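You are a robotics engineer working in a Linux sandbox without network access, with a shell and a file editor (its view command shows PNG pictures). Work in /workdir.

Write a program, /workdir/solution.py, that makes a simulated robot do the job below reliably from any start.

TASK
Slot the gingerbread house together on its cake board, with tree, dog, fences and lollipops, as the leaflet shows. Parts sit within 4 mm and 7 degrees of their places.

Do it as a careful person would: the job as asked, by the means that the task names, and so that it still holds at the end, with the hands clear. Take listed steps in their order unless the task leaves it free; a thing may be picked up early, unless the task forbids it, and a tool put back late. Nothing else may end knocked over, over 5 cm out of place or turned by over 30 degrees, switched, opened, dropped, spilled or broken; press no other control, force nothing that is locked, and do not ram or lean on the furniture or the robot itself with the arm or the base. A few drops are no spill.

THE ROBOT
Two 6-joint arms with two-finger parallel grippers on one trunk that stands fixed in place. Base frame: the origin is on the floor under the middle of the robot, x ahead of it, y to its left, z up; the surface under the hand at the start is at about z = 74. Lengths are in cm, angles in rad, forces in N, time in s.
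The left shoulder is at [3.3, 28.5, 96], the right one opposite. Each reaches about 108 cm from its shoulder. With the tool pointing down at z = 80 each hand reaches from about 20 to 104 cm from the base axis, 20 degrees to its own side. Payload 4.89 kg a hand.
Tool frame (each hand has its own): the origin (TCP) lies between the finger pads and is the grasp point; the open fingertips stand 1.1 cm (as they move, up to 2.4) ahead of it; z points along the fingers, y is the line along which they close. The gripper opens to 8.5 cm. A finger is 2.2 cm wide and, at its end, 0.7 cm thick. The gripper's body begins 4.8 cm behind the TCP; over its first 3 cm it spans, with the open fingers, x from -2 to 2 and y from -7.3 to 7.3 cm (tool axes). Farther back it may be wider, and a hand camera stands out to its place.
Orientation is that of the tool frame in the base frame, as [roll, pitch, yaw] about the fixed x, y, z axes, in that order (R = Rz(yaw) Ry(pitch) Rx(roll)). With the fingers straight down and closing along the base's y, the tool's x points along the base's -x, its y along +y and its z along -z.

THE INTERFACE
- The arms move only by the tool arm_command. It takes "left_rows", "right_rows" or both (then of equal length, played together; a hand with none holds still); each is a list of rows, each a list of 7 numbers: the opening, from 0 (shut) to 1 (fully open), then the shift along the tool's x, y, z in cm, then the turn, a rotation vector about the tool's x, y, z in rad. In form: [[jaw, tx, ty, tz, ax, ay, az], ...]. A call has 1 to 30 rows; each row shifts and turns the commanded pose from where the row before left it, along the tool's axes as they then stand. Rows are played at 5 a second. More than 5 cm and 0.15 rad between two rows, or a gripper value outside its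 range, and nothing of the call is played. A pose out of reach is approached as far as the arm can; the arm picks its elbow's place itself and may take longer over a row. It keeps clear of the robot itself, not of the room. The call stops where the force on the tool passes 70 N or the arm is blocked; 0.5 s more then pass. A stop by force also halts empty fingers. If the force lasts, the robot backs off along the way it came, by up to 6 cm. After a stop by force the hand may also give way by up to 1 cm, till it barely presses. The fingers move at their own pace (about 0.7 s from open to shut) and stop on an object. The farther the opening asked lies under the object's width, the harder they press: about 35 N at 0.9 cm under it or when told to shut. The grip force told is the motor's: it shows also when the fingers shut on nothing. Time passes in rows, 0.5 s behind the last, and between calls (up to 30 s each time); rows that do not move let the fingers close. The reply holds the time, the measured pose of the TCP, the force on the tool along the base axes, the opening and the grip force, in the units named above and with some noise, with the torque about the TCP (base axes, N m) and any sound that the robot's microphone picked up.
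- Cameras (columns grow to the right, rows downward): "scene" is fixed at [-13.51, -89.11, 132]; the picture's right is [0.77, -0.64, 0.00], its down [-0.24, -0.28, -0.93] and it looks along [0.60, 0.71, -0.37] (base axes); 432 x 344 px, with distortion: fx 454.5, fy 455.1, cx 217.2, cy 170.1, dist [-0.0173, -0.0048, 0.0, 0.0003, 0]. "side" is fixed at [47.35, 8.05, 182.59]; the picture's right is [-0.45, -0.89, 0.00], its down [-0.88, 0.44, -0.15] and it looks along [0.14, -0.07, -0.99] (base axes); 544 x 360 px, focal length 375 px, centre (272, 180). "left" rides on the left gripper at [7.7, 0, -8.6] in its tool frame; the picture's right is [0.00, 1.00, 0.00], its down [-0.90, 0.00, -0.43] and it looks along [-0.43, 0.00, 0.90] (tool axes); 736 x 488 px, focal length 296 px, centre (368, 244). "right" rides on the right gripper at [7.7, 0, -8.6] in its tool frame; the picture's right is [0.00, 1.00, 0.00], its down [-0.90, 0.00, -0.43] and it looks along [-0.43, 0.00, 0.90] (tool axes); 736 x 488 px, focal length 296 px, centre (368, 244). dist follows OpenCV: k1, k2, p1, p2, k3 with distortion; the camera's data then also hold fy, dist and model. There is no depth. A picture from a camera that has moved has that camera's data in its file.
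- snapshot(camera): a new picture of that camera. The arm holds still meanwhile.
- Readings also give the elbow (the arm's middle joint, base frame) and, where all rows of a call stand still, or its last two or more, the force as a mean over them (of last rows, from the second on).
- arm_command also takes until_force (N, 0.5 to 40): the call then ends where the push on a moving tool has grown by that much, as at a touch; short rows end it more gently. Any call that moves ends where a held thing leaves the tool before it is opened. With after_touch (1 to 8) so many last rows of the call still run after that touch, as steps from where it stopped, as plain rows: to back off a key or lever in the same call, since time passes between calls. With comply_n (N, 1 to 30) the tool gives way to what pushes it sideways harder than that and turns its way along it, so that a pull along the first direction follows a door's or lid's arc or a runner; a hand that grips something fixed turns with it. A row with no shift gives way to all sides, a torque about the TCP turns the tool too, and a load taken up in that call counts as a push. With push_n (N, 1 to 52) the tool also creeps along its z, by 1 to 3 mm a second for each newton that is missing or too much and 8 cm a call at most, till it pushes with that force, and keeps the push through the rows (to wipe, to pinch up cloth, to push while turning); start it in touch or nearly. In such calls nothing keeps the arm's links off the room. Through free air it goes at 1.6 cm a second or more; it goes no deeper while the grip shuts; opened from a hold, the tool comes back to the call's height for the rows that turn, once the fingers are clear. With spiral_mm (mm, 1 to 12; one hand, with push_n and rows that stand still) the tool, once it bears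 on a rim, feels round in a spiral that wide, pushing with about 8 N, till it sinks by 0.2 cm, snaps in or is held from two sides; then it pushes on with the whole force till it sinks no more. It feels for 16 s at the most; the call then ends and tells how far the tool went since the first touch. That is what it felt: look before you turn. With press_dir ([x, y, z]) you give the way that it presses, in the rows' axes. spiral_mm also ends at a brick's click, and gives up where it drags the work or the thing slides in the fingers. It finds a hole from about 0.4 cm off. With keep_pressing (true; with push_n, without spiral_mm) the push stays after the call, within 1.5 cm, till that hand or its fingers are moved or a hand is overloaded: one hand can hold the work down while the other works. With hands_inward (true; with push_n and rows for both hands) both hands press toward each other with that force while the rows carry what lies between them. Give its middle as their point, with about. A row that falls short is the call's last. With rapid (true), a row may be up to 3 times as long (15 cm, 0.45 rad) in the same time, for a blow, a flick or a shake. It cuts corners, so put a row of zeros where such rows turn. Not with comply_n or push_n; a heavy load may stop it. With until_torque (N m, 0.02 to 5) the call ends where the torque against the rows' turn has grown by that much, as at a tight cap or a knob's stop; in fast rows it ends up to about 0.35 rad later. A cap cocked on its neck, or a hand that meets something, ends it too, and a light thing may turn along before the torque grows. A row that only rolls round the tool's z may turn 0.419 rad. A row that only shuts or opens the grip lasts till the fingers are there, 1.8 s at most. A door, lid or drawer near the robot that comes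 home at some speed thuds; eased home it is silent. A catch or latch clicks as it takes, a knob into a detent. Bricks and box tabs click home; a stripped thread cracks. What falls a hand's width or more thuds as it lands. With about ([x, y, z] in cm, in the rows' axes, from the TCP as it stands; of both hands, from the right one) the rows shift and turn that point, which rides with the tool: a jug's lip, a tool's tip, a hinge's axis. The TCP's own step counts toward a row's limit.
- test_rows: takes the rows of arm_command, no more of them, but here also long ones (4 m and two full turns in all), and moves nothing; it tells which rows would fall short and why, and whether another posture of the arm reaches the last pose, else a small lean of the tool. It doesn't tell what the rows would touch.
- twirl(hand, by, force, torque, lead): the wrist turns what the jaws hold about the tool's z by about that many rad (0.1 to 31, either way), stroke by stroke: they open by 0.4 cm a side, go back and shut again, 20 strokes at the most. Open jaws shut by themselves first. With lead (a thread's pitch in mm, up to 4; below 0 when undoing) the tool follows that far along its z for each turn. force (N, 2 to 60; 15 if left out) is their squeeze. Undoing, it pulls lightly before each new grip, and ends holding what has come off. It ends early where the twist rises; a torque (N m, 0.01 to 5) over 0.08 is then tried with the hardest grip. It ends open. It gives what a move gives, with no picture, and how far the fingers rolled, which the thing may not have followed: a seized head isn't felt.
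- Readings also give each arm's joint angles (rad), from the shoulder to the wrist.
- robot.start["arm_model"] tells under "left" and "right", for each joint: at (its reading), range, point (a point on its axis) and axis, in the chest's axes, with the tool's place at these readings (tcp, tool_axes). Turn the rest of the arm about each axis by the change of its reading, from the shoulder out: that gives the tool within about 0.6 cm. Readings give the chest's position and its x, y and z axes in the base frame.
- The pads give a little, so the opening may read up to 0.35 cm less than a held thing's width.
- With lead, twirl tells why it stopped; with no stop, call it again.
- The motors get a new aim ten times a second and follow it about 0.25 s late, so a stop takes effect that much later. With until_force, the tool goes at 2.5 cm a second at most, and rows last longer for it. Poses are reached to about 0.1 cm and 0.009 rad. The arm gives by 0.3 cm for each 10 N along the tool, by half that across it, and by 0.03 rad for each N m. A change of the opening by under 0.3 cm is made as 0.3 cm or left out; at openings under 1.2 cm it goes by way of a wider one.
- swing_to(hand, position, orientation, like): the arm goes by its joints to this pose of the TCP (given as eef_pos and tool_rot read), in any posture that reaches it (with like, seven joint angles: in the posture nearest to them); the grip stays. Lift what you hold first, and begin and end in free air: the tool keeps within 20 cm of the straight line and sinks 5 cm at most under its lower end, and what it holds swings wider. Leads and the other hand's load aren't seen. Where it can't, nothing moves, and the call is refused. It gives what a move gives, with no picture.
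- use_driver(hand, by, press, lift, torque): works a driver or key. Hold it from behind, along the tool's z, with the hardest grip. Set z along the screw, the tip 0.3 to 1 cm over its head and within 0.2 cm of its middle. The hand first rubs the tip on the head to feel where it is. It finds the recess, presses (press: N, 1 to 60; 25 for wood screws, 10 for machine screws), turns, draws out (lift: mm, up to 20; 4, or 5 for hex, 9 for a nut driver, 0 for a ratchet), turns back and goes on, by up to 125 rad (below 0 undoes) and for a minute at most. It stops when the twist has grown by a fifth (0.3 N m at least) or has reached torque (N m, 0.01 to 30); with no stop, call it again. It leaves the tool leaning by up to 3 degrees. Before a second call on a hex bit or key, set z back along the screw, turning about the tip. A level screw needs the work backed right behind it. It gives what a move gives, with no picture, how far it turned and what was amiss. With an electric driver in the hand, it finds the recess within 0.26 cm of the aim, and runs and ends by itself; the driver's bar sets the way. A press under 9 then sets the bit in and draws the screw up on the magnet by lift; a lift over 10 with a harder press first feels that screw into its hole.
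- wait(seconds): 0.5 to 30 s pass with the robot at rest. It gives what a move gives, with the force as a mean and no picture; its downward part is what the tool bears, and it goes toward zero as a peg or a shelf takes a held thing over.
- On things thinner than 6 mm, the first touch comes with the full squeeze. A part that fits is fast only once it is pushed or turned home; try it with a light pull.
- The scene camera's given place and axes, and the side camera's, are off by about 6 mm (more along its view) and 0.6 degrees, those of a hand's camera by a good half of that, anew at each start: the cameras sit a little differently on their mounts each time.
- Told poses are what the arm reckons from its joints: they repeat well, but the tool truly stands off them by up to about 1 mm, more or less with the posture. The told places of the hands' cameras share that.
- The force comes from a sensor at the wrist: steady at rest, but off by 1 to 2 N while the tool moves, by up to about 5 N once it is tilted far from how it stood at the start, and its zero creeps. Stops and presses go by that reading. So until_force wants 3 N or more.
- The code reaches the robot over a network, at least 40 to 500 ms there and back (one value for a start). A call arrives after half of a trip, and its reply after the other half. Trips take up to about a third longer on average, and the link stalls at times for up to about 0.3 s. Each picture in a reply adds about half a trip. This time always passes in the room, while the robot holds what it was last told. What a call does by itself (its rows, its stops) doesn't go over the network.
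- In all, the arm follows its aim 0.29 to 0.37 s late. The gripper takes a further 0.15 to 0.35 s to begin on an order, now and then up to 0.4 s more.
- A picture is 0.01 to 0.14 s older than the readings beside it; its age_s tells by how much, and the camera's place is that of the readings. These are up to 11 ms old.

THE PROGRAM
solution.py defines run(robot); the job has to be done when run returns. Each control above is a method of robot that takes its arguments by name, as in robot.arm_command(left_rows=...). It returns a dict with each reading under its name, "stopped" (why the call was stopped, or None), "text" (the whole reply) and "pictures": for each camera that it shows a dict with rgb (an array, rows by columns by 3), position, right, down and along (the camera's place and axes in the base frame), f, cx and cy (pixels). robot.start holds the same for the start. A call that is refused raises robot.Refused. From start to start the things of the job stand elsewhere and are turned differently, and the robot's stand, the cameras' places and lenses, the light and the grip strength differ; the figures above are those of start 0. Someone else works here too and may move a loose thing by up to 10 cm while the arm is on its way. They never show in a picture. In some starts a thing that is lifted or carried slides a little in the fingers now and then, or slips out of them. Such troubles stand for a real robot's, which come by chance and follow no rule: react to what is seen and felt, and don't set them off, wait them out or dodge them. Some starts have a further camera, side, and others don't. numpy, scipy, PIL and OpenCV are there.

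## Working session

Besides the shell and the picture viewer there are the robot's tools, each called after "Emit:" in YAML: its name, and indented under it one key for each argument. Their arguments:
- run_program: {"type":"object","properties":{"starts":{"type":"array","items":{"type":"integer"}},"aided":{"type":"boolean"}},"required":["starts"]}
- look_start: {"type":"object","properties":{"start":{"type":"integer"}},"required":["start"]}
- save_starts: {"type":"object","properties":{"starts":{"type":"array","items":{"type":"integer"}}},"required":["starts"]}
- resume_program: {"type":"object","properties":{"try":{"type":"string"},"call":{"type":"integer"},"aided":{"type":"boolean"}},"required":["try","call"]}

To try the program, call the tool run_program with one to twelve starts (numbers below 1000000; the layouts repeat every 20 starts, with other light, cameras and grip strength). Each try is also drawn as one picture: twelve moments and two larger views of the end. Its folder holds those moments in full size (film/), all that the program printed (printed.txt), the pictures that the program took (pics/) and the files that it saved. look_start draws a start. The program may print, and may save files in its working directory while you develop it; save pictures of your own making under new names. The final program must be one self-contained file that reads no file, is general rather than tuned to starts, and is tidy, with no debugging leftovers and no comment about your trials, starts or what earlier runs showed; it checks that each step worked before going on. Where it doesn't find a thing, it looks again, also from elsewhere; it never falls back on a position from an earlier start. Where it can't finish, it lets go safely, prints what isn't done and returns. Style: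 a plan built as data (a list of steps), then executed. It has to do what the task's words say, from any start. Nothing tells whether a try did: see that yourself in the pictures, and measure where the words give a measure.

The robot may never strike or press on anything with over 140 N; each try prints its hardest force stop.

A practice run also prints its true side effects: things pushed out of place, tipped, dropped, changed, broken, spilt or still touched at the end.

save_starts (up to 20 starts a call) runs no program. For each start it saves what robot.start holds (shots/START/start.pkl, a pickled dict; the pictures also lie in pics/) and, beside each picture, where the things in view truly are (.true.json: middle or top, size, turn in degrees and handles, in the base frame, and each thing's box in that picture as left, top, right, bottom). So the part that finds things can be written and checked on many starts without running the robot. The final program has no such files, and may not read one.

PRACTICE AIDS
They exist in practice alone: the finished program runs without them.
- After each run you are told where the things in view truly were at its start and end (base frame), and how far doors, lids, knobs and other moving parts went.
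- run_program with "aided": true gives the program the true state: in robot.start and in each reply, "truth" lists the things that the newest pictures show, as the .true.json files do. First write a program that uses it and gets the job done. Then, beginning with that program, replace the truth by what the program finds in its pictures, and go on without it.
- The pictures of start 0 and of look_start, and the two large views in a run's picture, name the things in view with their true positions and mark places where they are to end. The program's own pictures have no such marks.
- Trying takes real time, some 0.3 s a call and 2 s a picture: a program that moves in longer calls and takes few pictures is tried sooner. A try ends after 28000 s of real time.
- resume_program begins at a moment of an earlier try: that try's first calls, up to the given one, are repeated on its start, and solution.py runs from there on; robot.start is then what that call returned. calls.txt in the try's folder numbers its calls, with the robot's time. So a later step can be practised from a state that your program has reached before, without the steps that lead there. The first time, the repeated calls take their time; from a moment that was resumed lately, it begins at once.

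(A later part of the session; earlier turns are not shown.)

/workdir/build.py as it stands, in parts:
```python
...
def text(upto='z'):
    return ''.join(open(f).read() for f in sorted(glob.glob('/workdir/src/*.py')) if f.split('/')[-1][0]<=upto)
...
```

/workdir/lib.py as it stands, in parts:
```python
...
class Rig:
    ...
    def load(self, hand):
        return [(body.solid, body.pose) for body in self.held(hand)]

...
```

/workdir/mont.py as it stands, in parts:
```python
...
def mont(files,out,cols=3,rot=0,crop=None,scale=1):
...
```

```bash
cd /workdir && cat src/d_motion.py
```

```text
# ----------------------------------------------------------------- motion

HANDS = ("left", "right")
DOWN = pose(np.diag([-1.0, 1.0, -1.0]))
DETOURS = 400
ROOM = 2.2
ARM_MARGIN = 2.0


class Trouble(Exception):
    """A step didn't work out."""


def other(hand):
    return HANDS[hand == "left"]


def from_reading(position, angles):
    roll, pitch, yaw = angles
    return shift(position) @ turn(yaw * Z) @ turn(pitch * Y) @ turn(roll * X)


class Arm:
    """The kinematics of one arm, elbow up.

    A posture is: pan, the upper arm's lean, the elbow's bend, the lean of the
    wrist's link, the tool's angle to the shoulder's axis, and the tool's roll.
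    """

    def __init__(self, model, chest):
        base, shoulder, _, elbow, wrist, knuckle, flange = np.array(model["point"]) + chest
        tool_z = np.array(model["axis"][6]) * np.sign(np.array(model["axis"][6]) @ (model["tcp"] + chest - flange))
        side = unit(np.array(model["axis"][1]))
        self.base = base
        self.upper_offset, self.fore_offset, self.wrist_offset = (np.array([shoulder, elbow, knuckle]) - base) @ side
        self.upper = np.linalg.norm(np.cross(elbow - shoulder, side))
        self.fore = np.linalg.norm(np.cross(wrist - elbow, side))
        self.link = np.linalg.norm(np.cross(flange - knuckle, tool_z))
        self.hand = (model["tcp"] + chest - knuckle) @ tool_z
        self.ranges = np.array(model["range"])

    def posture(self, tool, strict=True):
        """The posture for a tool pose; None where that is out of reach or too near a limit."""
        tool_z = tool[:3, 2]
        centre = tool[:3, 3] - self.hand * tool_z - self.base
        pan = np.arctan2(centre[1], centre[0]) - np.arcsin(np.clip(self.wrist_offset / np.hypot(*centre[:2]), -1, 1))
        out, side = np.array([np.cos(pan), np.sin(pan), 0]), np.array([-np.sin(pan), np.cos(pan), 0])
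        link_axis = unit(np.cross(tool_z, side))
        radial, height = (centre - self.link * link_axis) @ out, centre[2] - self.link * link_axis[2]
        cosine = (radial ** 2 + height ** 2 - self.upper ** 2 - self.fore ** 2) / (2 * self.upper * self.fore)
        bend = np.arccos(np.clip(cosine, -1, 1))
        lean = np.arctan2(radial, height) - np.arctan2(self.fore * np.sin(bend), self.upper + self.fore * np.cos(bend))
        roll = np.arctan2(np.cross(link_axis, -tool[:3, 0]) @ tool_z, -link_axis @ tool[:3, 0])
        result = np.array([pan, lean, bend, np.arctan2(link_axis @ out, link_axis[2]), np.arccos(tool_z @ side), roll])
        return result if not strict or self.allows(result) else None

    def allows(self, posture):
        _, lean, bend, link_lean, tool_angle, roll = posture
        wrist = lean + bend + np.pi / 2 - link_lean
        return (0.3 < bend < self.ranges[3][1] - 0.25 and -0.6 < lean < self.ranges[1][1] - 0.2
                and 0.1 < wrist < 3.4 and np.sin(tool_angle) > 0.4 and abs(roll) < self.ranges[6][1] - 0.1)

    def strain(self, *tools):
        """How awkward the worst of these tool poses is for the arm; infinite if one is out of reach."""
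        postures = [self.posture(tool) for tool in tools]
        if any(posture is None for posture in postures):
            return np.inf
        return max(3 * max(0.6 - bend, 0) + 3 * max(0.75 - np.sin(tool_angle), 0) + 0.1 * abs(roll)
                   + max(abs(roll) - 2.4, 0) for _, _, bend, _, tool_angle, roll in postures)

    def detours(self, first, last, passable, tries):
        """Grows random branches from both ends of a move and yields ways that join them."""
        random, trees = np.random.default_rng(0), ([[first]], [[last]])
        for side in itertools.islice(itertools.cycle((0, 1)), tries):
            branch = trees[side][random.integers(len(trees[side]))]
            posture = branch[-1] + random.normal(size=6) * (0.12, 0.15, 0.2, 0.15, 0.15, 0.3)
            if self.allows(posture) and passable(branch[-1], posture):
                trees[side].append(branch + [posture])
                for far in (trees[1 - side][0], trees[1 - side][-1]):
                    if passable(posture, far[-1]):
                        yield (branch + [posture] + far[::-1])[::1 - 2 * side]

    def _chain(self, posture):
        pan, lean, bend, link_lean, tool_angle, _ = posture
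        out, side = np.array([np.cos(pan), np.sin(pan), 0]), np.array([-np.sin(pan), np.cos(pan), 0])
        upper, fore, link_axis = (np.sin(a) * out + np.cos(a) * Z for a in (lean, lean + bend, link_lean))
        elbow = self.base + self.upper * upper
        tool_z = np.cos(tool_angle) * side + np.sin(tool_angle) * np.cross(side, link_axis)
        return side, elbow, elbow + self.fore * fore, link_axis, tool_z

    def tool(self, posture):
        side, _, wrist, link_axis, tool_z = self._chain(posture)
        position = wrist + self.wrist_offset * side + self.link * link_axis + self.hand * tool_z
        return axes(np.cross(link_axis, tool_z), tool_z, position) @ turn(posture[5] * Z)

    def balls(self, posture):
        """Balls that cover the arm up to the gripper, as rows of centre and radius."""
        side, elbow, wrist, link_axis, tool_z = self._chain(posture)
        knuckle = wrist + self.wrist_offset * side
        centre = knuckle + self.link * link_axis
        inward = np.sign(self.wrist_offset) * side
        rods = [(self.base + self.upper_offset * side, elbow + self.upper_offset * side, 7.0, 6),
                (elbow + self.fore_offset * side, wrist + self.fore_offset * side, 5.2, 9),
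                (wrist - 2 * inward, knuckle, 4.8, 4), (knuckle - 2 * link_axis, centre, 4.8, 4),
                (centre - 2 * tool_z, centre + 9 * tool_z, 4.6, 4)]
        return np.vstack([np.c_[np.linspace(a, b, count), np.full(count, radius)] for a, b, radius, count in rods])


class Rig:
    """The robot and what it knows of the things around it."""

    def __init__(self, robot):
        self.robot = robot
        self.reading = robot.start
        chest = np.array(robot.start["chest position"])
        self.arms = {hand: Arm(robot.start["arm_model"][hand], chest) for hand in HANDS}
        self.aim = {hand: self.tool(hand) for hand in HANDS}
        self.order = {hand: min(self.opening(hand), FULL_OPENING) for hand in HANDS}
        self.nominal = {hand: inverse(self.tool(hand)) @ self._camera(robot.start["pictures"][hand]) for hand in HANDS}
        self.mounts = {hand: Mount(self.nominal[hand]) for hand in HANDS}
        self.bodies = []
        self.floor = TABLE
        self.slipped = dict.fromkeys(HANDS, False)

    # readings

    def tool(self, hand):
        return from_reading(self.reading[f"{hand}_eef_pos"], self.reading[f"{hand}_tool_rot"])

    def opening(self, hand):
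        return self.reading[f"{hand}_grip_width"]

    def force(self, hand):
        return np.array(self.reading[f"{hand}_contact_force"])

    def grip_force(self, hand):
        return self.reading[f"{hand}_grasp_force"]

    def where(self, body):
        return body.pose if body.hand is None else self.tool(body.hand) @ body.pose

    def held(self, hand):
        return [body for body in self.bodies if body.hand == hand]

    @staticmethod
    def _camera(picture):
        return axes(picture["down"], picture["along"], picture["position"])

    def view(self, hand, picture=None):
        picture = picture or self.robot.snapshot(camera=hand)["pictures"][hand]
        return self.view_from(hand, self._camera(picture) @ inverse(self.nominal[hand]), self.opening(hand), picture)

    def view_from(self, hand, tool, opening, picture=None):
        """The view from this tool pose; without a picture it serves to tell what would be in sight."""
        tools = {other(hand): self.tool(other(hand)), hand: tool}
        openings = {other(hand): self.opening(other(hand)), hand: opening}
        openings = {name: width + 0.2 * bool(self.held(name)) for name, width in openings.items()}
        return View(hand, picture or self.robot.start["pictures"][hand], tools, openings, self.mounts[hand])

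    # commands

    def play(self, hand, poses, opening=None, rest=0, **options):
        """Leads the tool through the poses.  Returns False if the robot stopped on the way."""
        if opening is not None:
            self.order[hand] = float(np.clip(opening, 0, FULL_OPENING))
        jaw, rows, last = self.order[hand] / FULL_OPENING, [], self.aim[hand]
        for target in poses:
            distance, angle = gap(last, target)
            count = int(max(distance / 4.5, angle / 0.14)) + 1
            for goal in [between(last, target, (k + 1) / count) for k in range(count)]:
                rows.append([jaw, *map(float, to_step(inverse(last) @ goal))])
                last = goal
        rows += [[jaw, 0, 0, 0, 0, 0, 0]] * rest
        for first in range(0, len(rows), 30):
            self.reading = self.robot.arm_command(**{f"{hand}_rows": rows[first:first + 30]}, **options)
            if self.reading["stopped"]:
                self.slipped[hand] |= "left the tool" in self.reading["stopped"]
                break
        distance, angle = gap(last, self.tool(hand))
        arrived = not self.reading["stopped"] and distance < 0.6 and angle < 0.05
        self.aim[hand] = last if arrived and "push_n" not in options and "comply_n" not in options else self.tool(hand)
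        return arrived

    def line(self, hand, goal, step=3.0, **options):
        """Moves the tool straight to a pose, by so many cm a row."""
        start = self.aim[hand]
        count = int(gap(start, goal)[0] / step) + 1
        return self.play(hand, [between(start, goal, (k + 1) / count) for k in range(count)], **options)

    def set_opening(self, hand, opening):
        self.slipped[hand] = False
        return self.play(hand, [], opening, rest=5)

    def full_grip(self, hand):
        """The force with which the empty fingers shut; a light grip is a share of that."""
        opening = self.order[hand]
        self.set_opening(hand, 0)
        force = self.grip_force(hand)
        self.set_opening(hand, opening)
        return force

    def home_in(self, hand, goal, way, points):
        """Comes to a pose against `way`, again with a correction while points that ride with the tool miss their line.

        Returns the pose that has to be ordered for it.
        """
        order = goal
        for _ in range(4):
            self.line(hand, shift(0.5 * way) @ order, 1.0)
            self.line(hand, order, 0.25, rest=4)
            miss = carry(self.tool(hand), points) - carry(goal, points)
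            if np.linalg.norm(np.cross(miss, way), axis=1).max() < 0.03:
                break
            if np.linalg.norm(np.cross(miss - miss.mean(0), way), axis=1).max() < 0.025:
                order = shift(-0.7 * miss.mean(0)) @ order
            else:
                order = order @ between(np.eye(4), inverse(self.tool(hand)) @ goal, 0.8)
        return self.aim[hand]

    # clearances

    def hand_room(self, tool, shape, load=(), ignore=(), within=2.0):
        """The least gap between the things at rest and a gripper of this shape at this pose, with its load."""
        movers = [(shape, tool)] + [(solid, tool @ offset) for solid, offset in load]
        room = min(within, min(carry(place, solid.skin)[:, 2].min() for solid, place in movers) - self.floor)
        for body in self.bodies:
            if body.hand is None and body not in ignore:
                for solid, place in movers:
                    room = min(room, clearance(solid, place, body.solid, body.pose, max(room, 0.01)))
        return room

    def _balls(self, hand, posture, load):
        """Balls that cover an arm's links, and balls that cover its gripper and its load."""
        tool = self.arms[hand].tool(posture)
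        fingers = np.array([[0, 0, -11, 4.6], [0, 3.5, -6, 3.2], [0, -3.5, -6, 3.2], [0, 3, -0.5, 2.8],
                            [0, -3, -0.5, 2.8], [8.4, 0, -10.2, 3.3], [-4, 0, -10.2, 3.0]])
        extra = [np.r_[carry(tool @ offset, solid.middle), solid.radius] for solid, offset in load]
        return self.arms[hand].balls(posture), np.vstack([np.c_[carry(tool, fingers[:, :3]), fingers[:, 3]], *extra])

    def load(self, hand):
        return [(body.solid, body.pose) for body in self.held(hand)]

    def arm_room(self, hand, posture):
        """The least gap between the arm's links and the things at rest."""
        balls = self.arms[hand].balls(posture)[6:]
        room = (balls[:, 2] - balls[:, 3]).min() - self.floor
        for body in self.bodies:
            local = carry(inverse(body.pose), balls[:, :3])
            if body.hand is None and np.linalg.norm(local - body.solid.middle, axis=1).min() < body.solid.radius + 9:
                room = min(room, (body.solid.distance(local, 9) - balls[:, 3]).min())
        return room

    def links_room(self, hand, posture, opposite):
        """The least gaps between the two arms: where a link is concerned, and roughly between the hands."""
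        def room(a, b):
            return (np.linalg.norm(a[:, None, :3] - b[:, :3], axis=2) - a[:, 3:] - b[:, 3]).min()

        links, end = self._balls(hand, posture, self.load(hand))
        far_links, far_end = self._balls(other(hand), opposite, self.load(other(hand)))
        for balls in (links, far_links):
            balls[:15, 3] += ARM_MARGIN
        return min(room(links, far_links), room(links, far_end), room(end, far_links)), room(end, far_end)

    def arms_room(self, hand, posture, shape):
        """The least gap between this arm and the other one as it stands, with their loads."""
        name = other(hand)
        links, hands = self.links_room(hand, posture, self.arms[name].posture(self.tool(name), False))
        if hands < 3:
            tool = self.arms[hand].tool(posture)
            mine = [(shape, np.eye(4))] + self.load(hand)
            theirs = [(gripper(self.opening(name)), np.eye(4))] + self.load(name)
            hands = min(clearance(a, tool @ a_pose, b, self.tool(name) @ b_pose)
                        for a, a_pose in mine for b, b_pose in theirs)
        return min(links, hands)

    def is_clear(self, hand, posture, shape, room=ROOM):
        tool = self.arms[hand].tool(posture)
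        return (self.arms_room(hand, posture, shape) > room and self.arm_room(hand, posture) > min(room, 1.5)
                and self.hand_room(tool, shape, self.load(hand), within=max(room, 0) + 0.1) > room)

    # paths

    def escape(self, hand, tool, opening, shape, ways):
        """The nearest pose on a straight, clear line from this one where a gripper of that shape has room all round."""
        arm, slim = self.arms[hand], gripper(opening)
        inward = unit((arm.base - tool[:3, 3]) * (1, 1, 0))
        least = min(self.hand_room(tool, slim, self.load(hand)), 0.6) - 0.3
        back = -tool[:3, 2]
        first = (Z, back) if self.held(hand) else (back, Z)
        for way in (*ways, *first, unit(Z + 0.5 * inward), unit(Z + 2 * inward)):
            for run in range(21):
                posture = arm.posture(shift(run * way) @ tool, run > 0)
                if posture is None or run and not self.is_clear(hand, posture, slim, least):
                    break
                if self.is_clear(hand, posture, shape):
                    return shift(run * way) @ tool
        return None

    def _stretch(self, hand, first, last):
        arm = self.arms[hand]
        distance, _ = gap(arm.tool(first), arm.tool(last))
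        change = np.abs(last - first)
        count = int(max(distance / 2.5, np.linalg.norm([change[0] + change[5], change[3], change[4]]) / 0.1)) + 1
        return [first + (last - first) * (k + 1) / count for k in range(count)]

    def route(self, hand, goal, opening, ways=(), tries=0):
        """Tool poses through free air from near the hand to near the goal, or None; so many detours may be tried."""
        arm, shape = self.arms[hand], gripper(opening, filled=not self.held(hand))
        start = self.escape(hand, self.aim[hand], self.opening(hand),
                            gripper(max(opening, self.opening(hand)), filled=not self.held(hand)), ways)
        end = None if start is None else self.escape(hand, goal, opening, shape, ways)
        if end is None:
            return None
        first, last = arm.posture(start, False), arm.posture(end, False)

        def through(stops):
            return [posture for a, b in zip(stops, stops[1:]) if np.abs(a - b).max() > 1e-3
                    for posture in self._stretch(hand, a, b)]

        def passable(*stops):
            postures = through(stops)
            return all(arm.tool(postures[k])[0, 3] > 25 and self.is_clear(hand, postures[k], shape, ROOM - 0.2)
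                       for k in sorted(range(len(postures)), key=lambda k: (k % 4, k)))

        def raised(tool, height):
            for back in (0, 4, 10, 18):
                toward = unit((arm.base - tool[:3, 3]) * (1, 1, 0))
                posture = arm.posture(shift(max(height - tool[2, 3], 0) * Z + back * toward) @ tool)
                if posture is not None:
                    return posture

        low, home = min(start[2, 3], end[2, 3]), arm.posture(self.home(hand))
        plans = [[first, last]]
        plans += [[first, raised(start, low + rise), raised(end, low + rise), last] for rise in (3, 6, 10, 15, 21, 28)]
        plans += [[first, raised(start, height), home, raised(end, height), last] for height in (low + 6, 104, 112)]
        for stops in itertools.chain(plans, arm.detours(first, last, passable, tries)):
            if all(stop is not None for stop in stops) and passable(*stops):
                return [start] + [arm.tool(posture) for posture in through(stops)[:-1]] + [end]
        return None

    def follow(self, hand, path, goal, opening=None):
        """Goes straight to a route's first pose, sets the fingers, takes the route and goes straight on to the goal."""
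        if gap(self.aim[hand], path[0])[0] > 0.1 and not self.line(hand, path[0], 1.5):
            return False
        if gap(path[-1], goal)[0] < 0.1:
            arrived = self.play(hand, path, opening, rest=4)
        else:
            arrived = self.play(hand, path, opening, rest=1) and self.line(hand, goal, 1.5, rest=4)
        self.true_up(hand)
        return arrived

    def true_up(self, hand):
        """The pose summed up from the rows drifts off the robot's own; at rest it is drawn to the reading."""
        drift = to_step(inverse(self.aim[hand]) @ self.tool(hand))
        self.aim[hand] = self.aim[hand] @ from_step(drift * np.repeat([0.8, 0.2], 3))

    def home(self, hand):
        return shift(44, 40 if hand == "left" else -40, 104) @ DOWN

    def berth(self, hand):
        """Where a hand waits so that the other can reach across."""
        return shift(40, 58 if hand == "left" else -58, 106) @ DOWN

    def travel(self, hand, goal, opening=None, ways=()):
        """Takes the hand to a pose; the other arm, if it is empty, makes way where it has to.

        Close to things it moves in straight lines, along one of the `ways` if it may be.
        """
        name, width = other(hand), opening or self.opening(hand)
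        posture = self.arms[hand].posture(goal)
        if posture is None:
            raise Trouble(f"the {hand} hand can't reach where it has to go")
        free = self.held(name) or self.arms_room(hand, posture, gripper(width)) > ROOM
        path = self.route(hand, goal, width, ways) if free else None
        arrived = path and self.follow(hand, path, goal, opening)
        if not arrived and not (path and self.reading["stopped"]):
            if not self.held(name):
                self.park(name)
            path = self.route(hand, goal, width, ways, DETOURS)
            if path is None:
                raise Trouble(f"the {hand} hand finds no clear way")
            arrived = self.follow(hand, path, goal, opening)
        if not arrived:
            raise Trouble(f"the {hand} hand didn't get there: {self.reading['stopped'] or 'it fell short'}")

    def park(self, hand):
        if max(gap(self.aim[hand], self.berth(hand))) < 0.01:
            return True
        path = self.route(hand, self.berth(hand), self.opening(hand), tries=DETOURS)
        return bool(path) and self.follow(hand, path, self.berth(hand))

    def has_room(self, hand, tool):
        """Whether the arm's links clear the things at rest and the other arm in its berth."""
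        posture, name = self.arms[hand].posture(tool), other(hand)
        return self.arm_room(hand, posture) > 1 and min(
            self.links_room(hand, posture, self.arms[name].posture(self.berth(name)))) > ROOM + 1

    def make_way(self, hand, tools, opening):
        """Parks the other arm if this one would come too near it at one of the tool poses."""
        postures = [self.arms[hand].posture(tool, False) for tool in tools]
        room = min(self.arms_room(hand, posture, gripper(opening)) for posture in postures)
        if room < 2 and not self.park(other(hand)):
            raise Trouble(f"the {other(hand)} arm can't make way")

    @contextlib.contextmanager
    def keeping_high(self):
        """Keeps the hands above anything that may stand on the table unseen."""
        for hand in HANDS:
            if self.tool(hand)[2, 3] < 100:
                self.park(hand)
        self.floor = TABLE + 16
        try:
            yield
        finally:
            self.floor = TABLE

    def viewpoint(self, hand, target, distance, azimuth, dip, roll=0.0):
        """The tool pose whose camera looks at the target toward this azimuth, dipping so far under the level."""
        along = np.array([np.cos(azimuth) * np.cos(dip), np.sin(azimuth) * np.cos(dip), -np.sin(dip)])
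        right = np.array([-np.sin(azimuth), np.cos(azimuth), 0])
        camera = axes(np.cross(along, right), along, target - distance * along) @ turn(roll * Z) @ turn(-0.15 * X)
        return camera @ inverse(self.nominal[hand])
```

```bash
cd /workdir && cat src/f_scene.py; ls runs/043_start89/pics | grep png | awk -F_ '$1>=338 && $1<=430' | tr '\n' ' '; cat mont.py mkres.py devdrop.py
```

```text
# --------------------------------------------------------- finding things

OVERVIEWS = [((98, 16), 56, 48), ((88, 26), 44, 70), ((68, 24), 44, 82), ((52, 26), 42, 88)]
SECOND_OVERVIEWS = [((92, 38), 48, 58), ((80, 4), 46, 62), ((66, 42), 40, 75), ((56, 8), 40, 80)]
SURROUNDINGS = Solid([Prism([circle(0, 0, 12)], 0, 0.1, "table"), Prism([circle(0, 0, 22, 4)], 0, 0.1)], 4)
ARM_PLAY = doubt((0.07, 0.07, 0.07, 0.001, 0.001, 0.001))
IN_HOLE = doubt((0.02, 0.02, 0.2, 0.06, 0.06, 0.06), shift(SLOT_DEPTH / 2 * Z))
GOOD_SHARE = 0.55


class Scene:
    """Finds the things on the table and keeps their poses up to date."""

    def __init__(self, rig):
        self.rig = rig
        self.board, self.leaflet = Body(BOARD, None, "cake board"), Body(LEAFLET, None, "leaflet")
        self.racks, self.parts = new_kit()
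        self.table = None
        self.random = np.random.default_rng(0)

    def knows(self, body):
        return body in self.rig.bodies

    def note(self, body):
        self.rig.bodies += [] if self.knows(body) else [body]

    def forget(self, body):
        self.rig.bodies = [known for known in self.rig.bodies if known is not body]

    def inland(self, point):
        """How far a point is from the table's edge, seen from above."""
        return cv2.pointPolygonTest(self.table, (float(point[0]), float(point[1])), True)

    def riders(self, body):
        """The parts that stand in a rack or on the board."""
        return [part for part in self.parts if (part.step if body is self.board else part.packed and part.rack is body)]

    def put(self, body, place, before=None):
        """Gives a body a new pose; its riders go along."""
        before = body.pose if before is None else before
        for part in self.riders(body):
            part.pose = place @ (part.slot if part.pose is None else inverse(before) @ part.pose)
        body.pose = place

    # taking pictures

    def overview(self, stations, scatter=0.0):
        """Pictures of the whole table from high up, the hands mirroring each other to within so many cm."""
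        rig, views = self.rig, []
        for ((x, y), distance, dip), (hand, side) in itertools.product(stations, zip(HANDS, (1, -1))):
            with contextlib.suppress(Trouble):
                if not rig.held(hand):
                    target = np.array([x, side * y, TABLE]) + self.random.uniform(-scatter, scatter, 3) * (1, 1, 0)
                    rig.travel(hand, rig.viewpoint(hand, target, distance, 0, dip * DEG), FULL_OPENING)
                    views.append(rig.view(hand))
        return views

    def look_at(self, body, hands=HANDS, earlier=(), also=None):
        """A picture of a body from where much of it shows and the earlier ones weren't taken; None if there is none."""
        rig, place = self.rig, self.rig.where(body)
        prism = body.solid.shown[0]
        middle = carry(place, body.solid.middle)
        target = middle if also is None else (middle + also) / 2
        options, angles = [], np.arange(0, 360, 24) + self.random.uniform(0, 24)
        for hand, farther, angle, dip, roll in itertools.product([hand for hand in hands if not rig.held(hand)],
                                                                 (0, 6, 14), angles, (30, 50, 70), (0, np.pi)):
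            distance = 17 + 0.45 * body.solid.radius + farther
            tool = rig.viewpoint(hand, target, distance, angle * DEG, dip * DEG, roll)
            along = unit(target - carry(tool, rig.nominal[hand][:3, 3]))
            novelty = np.prod([min(1, 0.05 + np.linalg.norm(unit(target - view.camera[:3, 3]) - along))
                               for view in earlier])
            size = np.sqrt(prism.seen_area(along @ place[:3, :3])) / distance
            worth = novelty * size / (1 + rig.arms[hand].strain(tool))
            if worth > 0 and tool[2, 3] > rig.floor + 3:
                options.append((worth, hand, tool))
        points, ranked = carry(place, body.solid.skin[::len(body.solid.skin) // 40 + 1]), []
        blockers = [known for known in rig.bodies if known is not body]
        for worth, hand, tool in sorted(options, key=lambda option: -option[0]):
            if len(ranked) >= 5 and worth < sorted(option[0] for option in ranked)[-2]:
                break
            if rig.is_clear(hand, rig.arms[hand].posture(tool), gripper(FULL_OPENING, filled=True)):
                view = rig.view_from(hand, tool, FULL_OPENING)
                run, _ = view.cast(points - view.camera[:3, 3], blockers + view.grippers())
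                ranked.append((worth * np.mean((run > 0.97) & view.framed(view.project(points))) ** 2, hand, tool))
        for _, hand, tool in sorted(ranked, key=lambda option: -option[0])[:5]:
            path = rig.route(hand, tool, FULL_OPENING)
            if path and rig.follow(hand, path, tool, FULL_OPENING):
                return rig.view(hand)
        return None

    def looks_at(self, body, count, hands=HANDS, also=None):
        views = []
        for _ in range(count):
            views += filter(None, [self.look_at(body, hands, views, also)])
        return views

    # fitting

    def adjust(self, views, body, size, reaches=(6, 3, 2)):
        """Fits a body at rest that may be off by about this many cm, and returns the match."""
        before, angle = body.pose, min(size / body.solid.radius * 1.5, 0.3)
        sizes = (size, size, 0.05, 0.002, 0.002, angle)
        if isinstance(body, Part):
            sizes = (size, size, 0.01, angle, angle, angle) if body.packed else (size, size, size, angle, angle, angle)
        weights = IN_HOLE if isinstance(body, Part) and body.kind.slight and body.step else body.level_doubt(*sizes)
        match = fit(views, {body: weights}, self.rig.bodies, reaches, {view: ARM_PLAY for view in views})
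        self.put(body, body.pose, before)
        return match[body]

    def trial(self, views, body, size):
        """The match and the pose that `adjust` would come to; the noted pose stays."""
        before = body.pose
        match, place = self.adjust(views, body, size), body.pose
        self.put(body, before)
        return match, place

    def floor_under(self, point):
        """The height of the board, the rack or the table under a point."""
        for body in filter(self.knows, [self.board] + self.racks):
            if (np.abs(carry(inverse(body.pose), point)[:2]) < body.solid.outline[:, :2].max(0)).all():
                return body.pose[2, 3]
        return TABLE

    def lay_flat(self, views, part, match):
        """Takes a part to lie flat on what is under it if the views bear that out as well as its fitted pose."""
        if part.kind is STICK_KIND:
            along = part.pose[:3, 1]
            part.pose = axes(along, Z - along[2] * along, part.pose[:3, 3])
        fitted = part.pose
        ups = [up for up in part.kind.lying if up @ fitted[2, :3] > (0.985 if part.kind is STICK_KIND else 0.75)]
        floor = self.floor_under(carry(fitted, part.solid.shown[0].filling.mean(0)))
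        for up in ups:
            tipped = fitted[:3, :3] @ up
            flat = about(part.middle, unit(np.cross(tipped, Z)) * np.arccos(min(tipped[2], 1))) @ fitted
            drop = floor - carry(flat, part.solid.outline)[:, 2].min()
            if abs(drop) < 0.8:
                part.pose = shift(drop * Z) @ flat
                weights = {part: part.level_doubt(0.3, 0.3, 0.02, 0.002, 0.002, 0.1)}
                found = fit(views, weights, self.rig.bodies, (4, 2), {view: ARM_PLAY for view in views})[part]
                if found.share > match.share - 0.07:
                    return found
                part.pose = fitted
        return match

    def choose(self, views, body, guesses, size):
        """Fits the body from each guess and keeps the best; tells whether that is good enough."""
        results, before = [], body.pose
        for guess in guesses:
            self.put(body, guess)
            for view in views:
                view.error = np.eye(4)
            match = self.adjust(views, body, size, (10, 6, 3, 2) if size > 0.5 else (6, 3, 2))
            if isinstance(body, Part):
                match = self.lay_flat(views, body, match)
            matches = [match] + [self.trial(views, part, 0.4)[0] for part in self.riders(body)]
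            worth = sum(m.found * m.share for m in matches) * (match.share > GOOD_SHARE)
            sunk = isinstance(body, Part) and not body.packed and not self.has_place(body, body.pose)
            results.append((worth * (0.4 if sunk else 1), body.pose))
        worth, best = max(results, key=lambda result: result[0], default=(0, None))
        if worth > 12:
            self.put(body, best)
            self.note(body)
        elif before is not None:
            self.put(body, before)
        elif isinstance(body, Part):
            body.pose = None
        return worth > 12

    def candidates(self, views, solid, level):
        clues = [Clues(view, self.rig.bodies, {prism.tone for prism in solid.shown}) for view in views]
        return search(clues, solid, self.table, level) if views else []

    def spun(self, part, guesses):
        """Further guesses for a lying lollipop whose stem may not show: on the white board or behind something."""
        for guess in guesses if part.kind.slight else ():
            head = carry(guess, LOLLIPOP_HEAD * Z)
            floor = self.floor_under(head)
            if head[2] < floor + 2 and (floor == self.board.pose[2, 3] or not self.has_place(part, guess)):
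                poses = shift(*head[:2], floor + 0.5) @ YAWS @ turn(np.pi / 2 * X) @ shift(-LOLLIPOP_HEAD * Z)
                return [place for place in poses if self.has_place(part, place)]
        return []

    def has_place(self, part, place):
        """Whether a part could be at this pose without sinking into other things."""
        return all(clearance(part.solid, place, body.solid, body.pose, 0.1) > -0.3
                   for body in self.rig.bodies if body.hand is None and body is not part)

    def find_part(self, views, part):
        """Looks for a part in its slot of the rack, then anywhere."""
        self.forget(part)
        packed, part.packed = part.packed, True
        if self.knows(part.rack):
            slots = [part.rack.pose @ part.slot @ flip for flip in (np.eye(4), HALF_TURN)[:3 - len(part.kind.alike)]]
            if self.choose(views, part, slots, 0.4):
                return True
        part.packed = False
        guesses = self.candidates(views, part.solid, False)
        found = self.choose(views, part, guesses + self.spun(part, guesses), 0.6)
        part.packed = packed and not found
        return found

    def find_holder(self, views, body):
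        """Searches the views for a rack or the board, with what stands in it."""
        riders = self.riders(body)
        for thing in [body] + riders:
            self.forget(thing)
        places = [part.slot if body is not self.board else part.step.seat for part in riders]
        loads = [prism.moved(place[:3, 3]) for part, place in zip(riders, places) if place[0, 0] > 0.99
                 for prism in part.solid.shown]
        guesses = self.candidates(views, Solid(body.solid.prisms + loads, 2), True)[:3]
        self.rig.bodies += riders
        for guess in guesses:
            if self.choose(views, body, [guess, guess @ HALF_TURN], 1.0):
                return True
        for part in riders:
            self.forget(part)
        return False

    def tell_gables_apart(self, views):
        """The door gable has a red sweet under its peak where the window gable has none."""
        def redness(gable):
            spots = list(itertools.product((-0.2, 0.2), (THICK / 2, -THICK / 2), (9.4, 9.8)))
            seen = []
            for view in views:
                points = carry(gable.pose, spots)
                run, _ = view.cast(points - view.camera[:3, 3], self.rig.bodies + view.grippers())
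                pixels = view.project(points)
                seen += list(likeness(sample(view.shade, pixels[None]), "red")[0, (run > 0.99) & view.framed(pixels)])
            return np.mean(seen) if seen else np.nan

        named = {part.name: part for part in self.parts}
        door, window = named["door gable"], named["window gable"]
        if self.knows(door) and self.knows(window) and redness(window) > redness(door) + 0.2:
            door.name, window.name = window.name, door.name

    # the first survey

    def survey(self):
        """Finds the table, the board and the leaflet, measures how the cameras sit, then finds the rest."""
        rig = self.rig
        views = [rig.view(hand, rig.robot.start["pictures"][hand]) for hand in HANDS]
        for hand in HANDS:
            rig.line(hand, shift(max(106 - rig.aim[hand][2, 3], 0) * Z) @ rig.aim[hand])
        with rig.keeping_high():
            for stations in (OVERVIEWS, SECOND_OVERVIEWS):
                views += self.overview(stations)
                if self.find_board(views):
                    break
            else:
                raise Trouble("the cake board wasn't found")
            self.find_leaflet(views)
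            self.calibrate(views)
        for rack in self.racks:
            self.find_holder(views, rack)
        for part in self.parts:
            self.find_part(views, part)
        self.tell_gables_apart(views)

    def find_board(self, views):
        """Fits the board together with the cameras' places, which are only roughly known so far."""
        mounts, results = self.rig.mounts, []
        for hand in HANDS:
            mounts[hand].balance([view.rgb for view in views if view.hand == hand])
        self.table = table_outline(views)
        for guess in self.candidates(views, BOARD, True)[:2] if self.table is not None else ():
            for flip in (np.eye(4), HALF_TURN):
                self.board.pose = guess @ flip
                match = self.fit_cameras(views, (16, 12, 8, 4, 2))
                results.append((match.share, self.board.pose, [mounts[hand].pose for hand in HANDS]))
                for hand in HANDS:
                    mounts[hand].pose = self.rig.nominal[hand]
        best = max(results, key=lambda result: result[0], default=[0])
        if best[0] > GOOD_SHARE:
            _, self.board.pose, (mounts["left"].pose, mounts["right"].pose) = best
            self.note(self.board)
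        return self.knows(self.board)

    def find_leaflet(self, views):
        """Fits the sheet's edges; its stand, which is white as well, may have drawn the guesses back."""
        sheet, results = Body(SHEET, None), []
        for guess, forward in itertools.product(self.candidates(views, SHEET, True)[:3], (0, -3, -6, 3)):
            sheet.pose = guess @ shift(forward * X)
            weights = {sheet: sheet.level_doubt(3, 3, 0.05, 0.002, 0.002, 0.1)}
            results.append((fit(views, weights, [self.board], (24, 16, 8, 4, 2))[sheet].found, sheet.pose))
        if results:
            self.leaflet.pose = max(results, key=lambda result: result[0])[1]
            self.note(self.leaflet)

    def fit_cameras(self, views, reaches, loose_views=None):
        mounts = {mount: doubt((0.4, 0.4, 0.4, 0.008, 0.008, 0.008)) for mount in self.rig.mounts.values()}
        weights = {self.board: doubt((1, 1, 0.03, 0.001, 0.001, 0.05))}
        return fit(views, weights, [], reaches, loose_views, mounts)[self.board]

    def calibrate(self, views):
        """Adds views of the board from all round and fits the cameras' places to them."""
        for hand in HANDS:
            self.rig.park(other(hand))
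            views += self.looks_at(self.board, 5, [hand])
        self.fit_cameras(views, (8, 4, 2))
        for mount in self.rig.mounts.values():
            mount.margin = 0.15
        self.fit_cameras(views, (3, 2), {view: doubt((0.04, 0.04, 0.04, 0.0005, 0.0005, 0.0005)) for view in views})

    # keeping track

    def hunt(self, body):
        """Searches for a thing that isn't where it was: round that place first, then over the whole table."""
        rig, views = self.rig, []
        near = None if body.pose is None else Body(SURROUNDINGS, shift(*body.middle[:2], TABLE + 3))
        with rig.keeping_high():
            for stations in (None, OVERVIEWS, SECOND_OVERVIEWS)[near is None:]:
                views += self.overview(stations, 4) if stations else self.looks_at(near, 4)
                for holder in [self.board] + self.racks:
                    if holder is body or not self.knows(holder) or self.has_moved(views, holder):
                        self.find_holder(views, holder)
                if self.find_part(views, body) if isinstance(body, Part) else self.knows(body):
                    return
        raise Trouble(f"the {body.name} wasn't found")

    def has_moved(self, views, body, by=0.4):
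        """Whether the views show that a body at rest isn't where it was; its noted pose stays."""
        match, place = self.trial(views, body, 0.3)
        moved = np.linalg.norm(carry(place, body.solid.middle) - body.middle) > by
        return match.expected >= 20 and (moved or match.share < 0.4)

    def locate(self, part):
        """Measures the pose of a part at rest from close by."""
        for _ in range(3):
            if self.knows(part):
                views = self.looks_at(part, 2)
                if part.packed and self.knows(part.rack) and not self.has_moved(views, part.rack):
                    self.adjust(views, part.rack, 0.2)
                guesses = [part.pose @ twist for twist in part.kind.twists] + self.spun(part, [part.pose])
                if self.choose(views, part, guesses, 0.5):
                    return
            self.hunt(part)
        raise Trouble(f"the {part.name} can't be made out")

    def sighted(self, view, part):
        """Where a part is to the hand that is about to grip it, by that hand's own view."""
        before, place = part.pose, self.rig.where(part)
        sizes = (0.1, 0.1, 0.1, 0.01, 0.01, 0.01) if part.hand else (0.12, 0.12, 0.02, 0.005, 0.005, 0.015)
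        level = inverse(place) @ shift(carry(place, part.solid.middle))
        if fit([view], {part: doubt(sizes, level)}, self.rig.bodies, (8, 4, 2))[part].share > 0.5:
            place = self.rig.where(part)
        part.pose = before
        return place

    def shows(self, view, part):
        """Whether a held part shows where it is taken to be: by its colour or, under a glare, by its edges."""
        prism, before = part.solid.shown[0], part.pose
        points = carry(view.where(part), prism.filling)
        pixels = view.project(points)
        run, _ = view.cast(points - view.camera[:3, 3], view.grippers())
        seen = likeness(sample(view.shade, pixels[None]), prism.tone)[0, (run > 0.97) & view.framed(pixels)]
        match = fit([view], {part: part.grip.play()}, self.rig.bodies, (8, 4, 2))[part]
        part.pose = before
        return len(seen) == 0 or seen.mean() > 0.2 or match.share > GOOD_SHARE

    def gauge(self, views, part):
        """Measures how a part sits in the fingers."""
        before, results = part.pose, []
        down = unit(-self.rig.tool(part.hand)[2, :3] * (1, 0, 1))
        for slip in SLIPS + [shift(run * down) for run in (1.6, 2.3, 3.0)]:
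            part.pose = slip @ before
            match = fit(views, {part: part.grip.play()}, self.rig.bodies, (12, 8, 4, 2))[part]
            results.append((match.found * match.share * (1 if results else 1.3), match.share, part.pose))
            if max(results, key=lambda result: result[0])[1] > (0.65 if len(results) == 1 else 0.75):
                break
        _, share, part.pose = max(results, key=lambda result: result[0])
        if share < 0.4:
            part.pose = before
            raise Unseen(f"the {part.name} can't be made out in the fingers")
        part.grip = replace(part.grip, tool=inverse(part.pose))

    def line_up(self, views, part, holder):
        """Measures a held part and the board or rack under it together, so that they are right to each other."""
        before = holder.pose
        free = {part: part.grip.play() * (36 if part.kind.slight else 1),
                holder: doubt((0.2, 0.2, 0.1, 0.001, 0.001, 0.02))}
        fit(views, free, self.rig.bodies, (6, 3, 2), {view: ARM_PLAY / 4 for view in views if view.hand != part.hand})
        self.put(holder, holder.pose, before)
        part.grip = replace(part.grip, tool=inverse(part.pose))


SLIPS = [shift(x, 0, z) @ about(1.3 * Z, angle * DEG * Y) for angle in (0, 12, -12, 26, -26)
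         for x, z in ((0, 0), (0, 0.9), (0, -0.9), (0.9, 0), (-0.9, 0))]


class Unseen(Trouble):
    """A held part doesn't show as it should."""


class Moved(Trouble):
    """A thing isn't where it was."""

    def __init__(self, body):
        super().__init__(f"the {body.name} isn't where it was")
        self.body = body
340_left.png 344_right.png 354_left.png 357_left.png 358_right.png 370_left.png 371_right.png 375_right.png 378_left.png 380_left.png 383_right.png 387_left.png 396_left.png 400_right.png 403_right.png 405_left.png 408_left.png 410_left.png 413_right.png 424_left.png 427_right.png 429_right.png import sys
from PIL import Image
def mont(files,out,cols=3,rot=0,crop=None,scale=1):
    ims=[Image.open(f).convert('RGB') if isinstance(f,str) else Image.fromarray(f) for f in files]
    if rot: ims=[i.rotate(rot) for i in ims]
    if crop: ims=[i.crop(crop) for i in ims]
    if scale!=1: ims=[i.resize((int(i.width*scale),int(i.height*scale)),Image.LANCZOS) for i in ims]
    w=max(i.width for i in ims); h=max(i.height for i in ims)
    W=Image.new('RGB',(w*min(cols,len(ims)),h*((len(ims)+cols-1)//cols)))
    for k,i in enumerate(ims): W.paste(i,((k%cols)*w,(k//cols)*h))
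    W.save(out)
"""mkres.py RUN CALL [extra.py]: solution.py that goes on from that call of a devrun try with the state as believed then"""
import sys,pickle,base64,glob,zlib,numpy as np
from build import text
run,call=sys.argv[1],int(sys.argv[2]); d=glob.glob(f'/workdir/runs/{run}')[0]
L=pickle.load(open(d+'/log.pkl','rb'))
k=min([i for i,l in enumerate(L) if l['call']>call] or [len(L)-1]) if '+' in sys.argv else max(i for i,l in enumerate(L) if l['call']<=call)
st=pickle.load(open(f"/workdir/shots/{int(d.split('start')[1])%20}/start.pkl",'rb'))
ls=lambda x: x.tolist() if isinstance(x,np.ndarray) else x
cams={h:{n:ls(v) for n,v in [l for l in L if l['hand']==h][-1].items() if n in('mount','nominal','gains','f')} for h in('left','right')}
state=dict(cams=cams,bodies=[tuple(map(ls,b)) for b in L[k]['bodies']],arm_model=st['arm_model'],strength=float([x for x in open(d+'/trace.txt').read().split('full_grip')[1].split('->')[1].split()][0]) if 'full_grip' in open(d+'/trace.txt').read() else 30)
t=text()+'\n\n'+open('devrun.py').read()+'\nimport json\n_STATE=json.loads(%r)\n'%__import__('json').dumps(state,default=ls)+open('devres.py').read()
for e in sys.argv[3:]:
    if e!='+': t+='\n\n'+open(e).read()
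open('/workdir/lib.py','w').write(text()); open('/workdir/solution.py','w').write(t); print('view',k,'call',L[k]['call'],[(b[1],b[3]) for b in L[k]['bodies'] if b[3]])
_D={'due':None,'done':set(),'R':None,'P':0.25}
_oldtake=Part.take
def _take(s,hand,grip):
    fresh=s.hand is None; _oldtake(s,hand,grip)
    if _D['R'] is None: _D['R']=np.random.default_rng(int(_S['builder'].rig.robot.start['pictures']['left']['rgb'].sum()))
    if fresh and id(s) not in _D['done']:
        _D['done'].add(id(s))
        if _D['R'].random()<_D['P']: _D['due']=(s,max(_D['R'].uniform(-.25,1),0))
Part.take=_take
_oldfollow=Rig.follow
def _follow(s,hand,path,goal,opening=None):
    if not _D['due'] or _D['due'][0].hand!=hand: return _oldfollow(s,hand,path,goal,opening)
    part,share=_D['due']; _D['due']=None; k=int(share*len(path))
    if k: _oldfollow(s,hand,path[:k],path[k-1],opening)
    _t('DROP',part.name,'share %.2f'%share,carry(s.where(part),part.solid.middle)); print('injected drop',part.name)
    o=s.order[hand]; s.set_opening(hand,min(o+.8,8.5)); s.play(hand,[],rest=5); s.set_opening(hand,o)
    s.slipped[hand]=True; s.reading['stopped']='the held thing left the tool'
    return False
Rig.follow=_follow
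```

```bash
cd /workdir && rm -f pics/a.png && python3 -c "
from mont import mont
d='runs/043_start89/pics/'
import glob,json
fs=[f for f in sorted(glob.glob(d+'*.png'),key=lambda f:int(f.split('/')[-1].split('_')[0])) if 200<=int(f.split('/')[-1].split('_')[0])<=440]
print([f.split('/')[-1][:-4] for f in fs])
"; grep -c . runs/043_start89/calls.txt; awk '$1>=330 && $1<=420' runs/043_start89/calls.txt | grep -v "arm_command$" | tr '\n' ';'
```

```text
['206_left', '208_left', '209_right', '251_left', '252_right', '259_right', '262_right', '264_left', '266_left', '270_left', '279_right', '282_right', '283_left', '325_right', '326_left', '332_left', '334_left', '336_right', '340_left', '344_right', '354_left', '357_left', '358_right', '370_left', '371_right', '375_right', '378_left', '380_left', '383_right', '387_left', '396_left', '400_right', '403_right', '405_left', '408_left', '410_left', '413_right', '424_left', '427_right', '429_right', '431_left', '435_left', '437_left', '440_right']
4227
332 877.8 s snapshot;334 884.2 s snapshot;336 891.3 s snapshot;340 908.3 s snapshot;349 935.0 s snapshot;352 944.6 s snapshot;355 953.0 s snapshot;357 958.7 s snapshot;360 970.3 s snapshot;362 974.8 s snapshot;365 986.1 s snapshot;375 1015.9 s snapshot;378 1025.5 s snapshot;380 1032.1 s snapshot;382 1037.8 s snapshot;385 1049.1 s snapshot;387 1053.6 s snapshot;390 1065.4 s snapshot;398 1090.4 s snapshot;400 1094.1 s snapshot;401 1094.4 s snapshot;409 1127.3 s snapshot;412 1138.5 s snapshot;414 1143.7 s snapshot;417 1155.7 s snapshot;419 1162.0 s snapshot;
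```

```bash
cd /workdir && cat > pc.py <<'E'
import glob,json,sys
from mont import mont
from PIL import Image, ImageDraw
def table(run):
    d=glob.glob(f'runs/{run}')[0]
    fs=sorted([f for f in glob.glob(d+'/pics/*.png') if not f.split('/')[-1].startswith('000_')],key=lambda f:int(f.split('/')[-1].split('_')[0]))
    cs=[int(l.split()[0]) for l in open(d+'/calls.txt') if 'snapshot' in l]
    return dict(zip(cs,fs)),len(fs),len(cs)
if __name__=='__main__':
    T,a,b=table(sys.argv[1]); print(a,b); ims=[]
    import numpy as np
    for c in map(int,sys.argv[2:]):
        im=Image.open(T[c]).convert('RGB'); ImageDraw.Draw(im).text((5,5),f"{c} {T[c].split('/')[-1]}",fill=(255,255,0),font_size=26); ims.append(np.array(im)); print(c,T[c],json.load(open(T[c][:-3]+'json'))['position'])
    mont(ims,'pics/a.png',3,scale=0.65)
E
rm -f pics/a.png; python3 pc.py 043_start89 340 349 352 365 375 378 390 398 400 401 409 412
```

```text
954 954
340 runs/043_start89/pics/387_left.png [44.27, 46.68, 90.37]
349 runs/043_start89/pics/396_left.png [56.95, 37.54, 103.95]
352 runs/043_start89/pics/400_right.png [37.63, 15.17, 103.36]
365 runs/043_start89/pics/413_right.png [54.94, 25.16, 92.17]
375 runs/043_start89/pics/424_left.png [57.73, 32.72, 103.97]
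378 runs/043_start89/pics/427_right.png [37.69, 2.98, 109.66]
390 runs/043_start89/pics/440_right.png [53.61, 19.09, 91.99]
398 runs/043_start89/pics/448_left.png [75.57, 17.46, 100.53]
400 runs/043_start89/pics/450_left.png [72.43, 26.74, 104.49]
401 runs/043_start89/pics/451_right.png [69.7, 5.9, 97.48]
409 runs/043_start89/pics/460_left.png [60.21, 10.48, 104.08]
412 runs/043_start89/pics/463_right.png [62.07, -10.89, 109.62]
```

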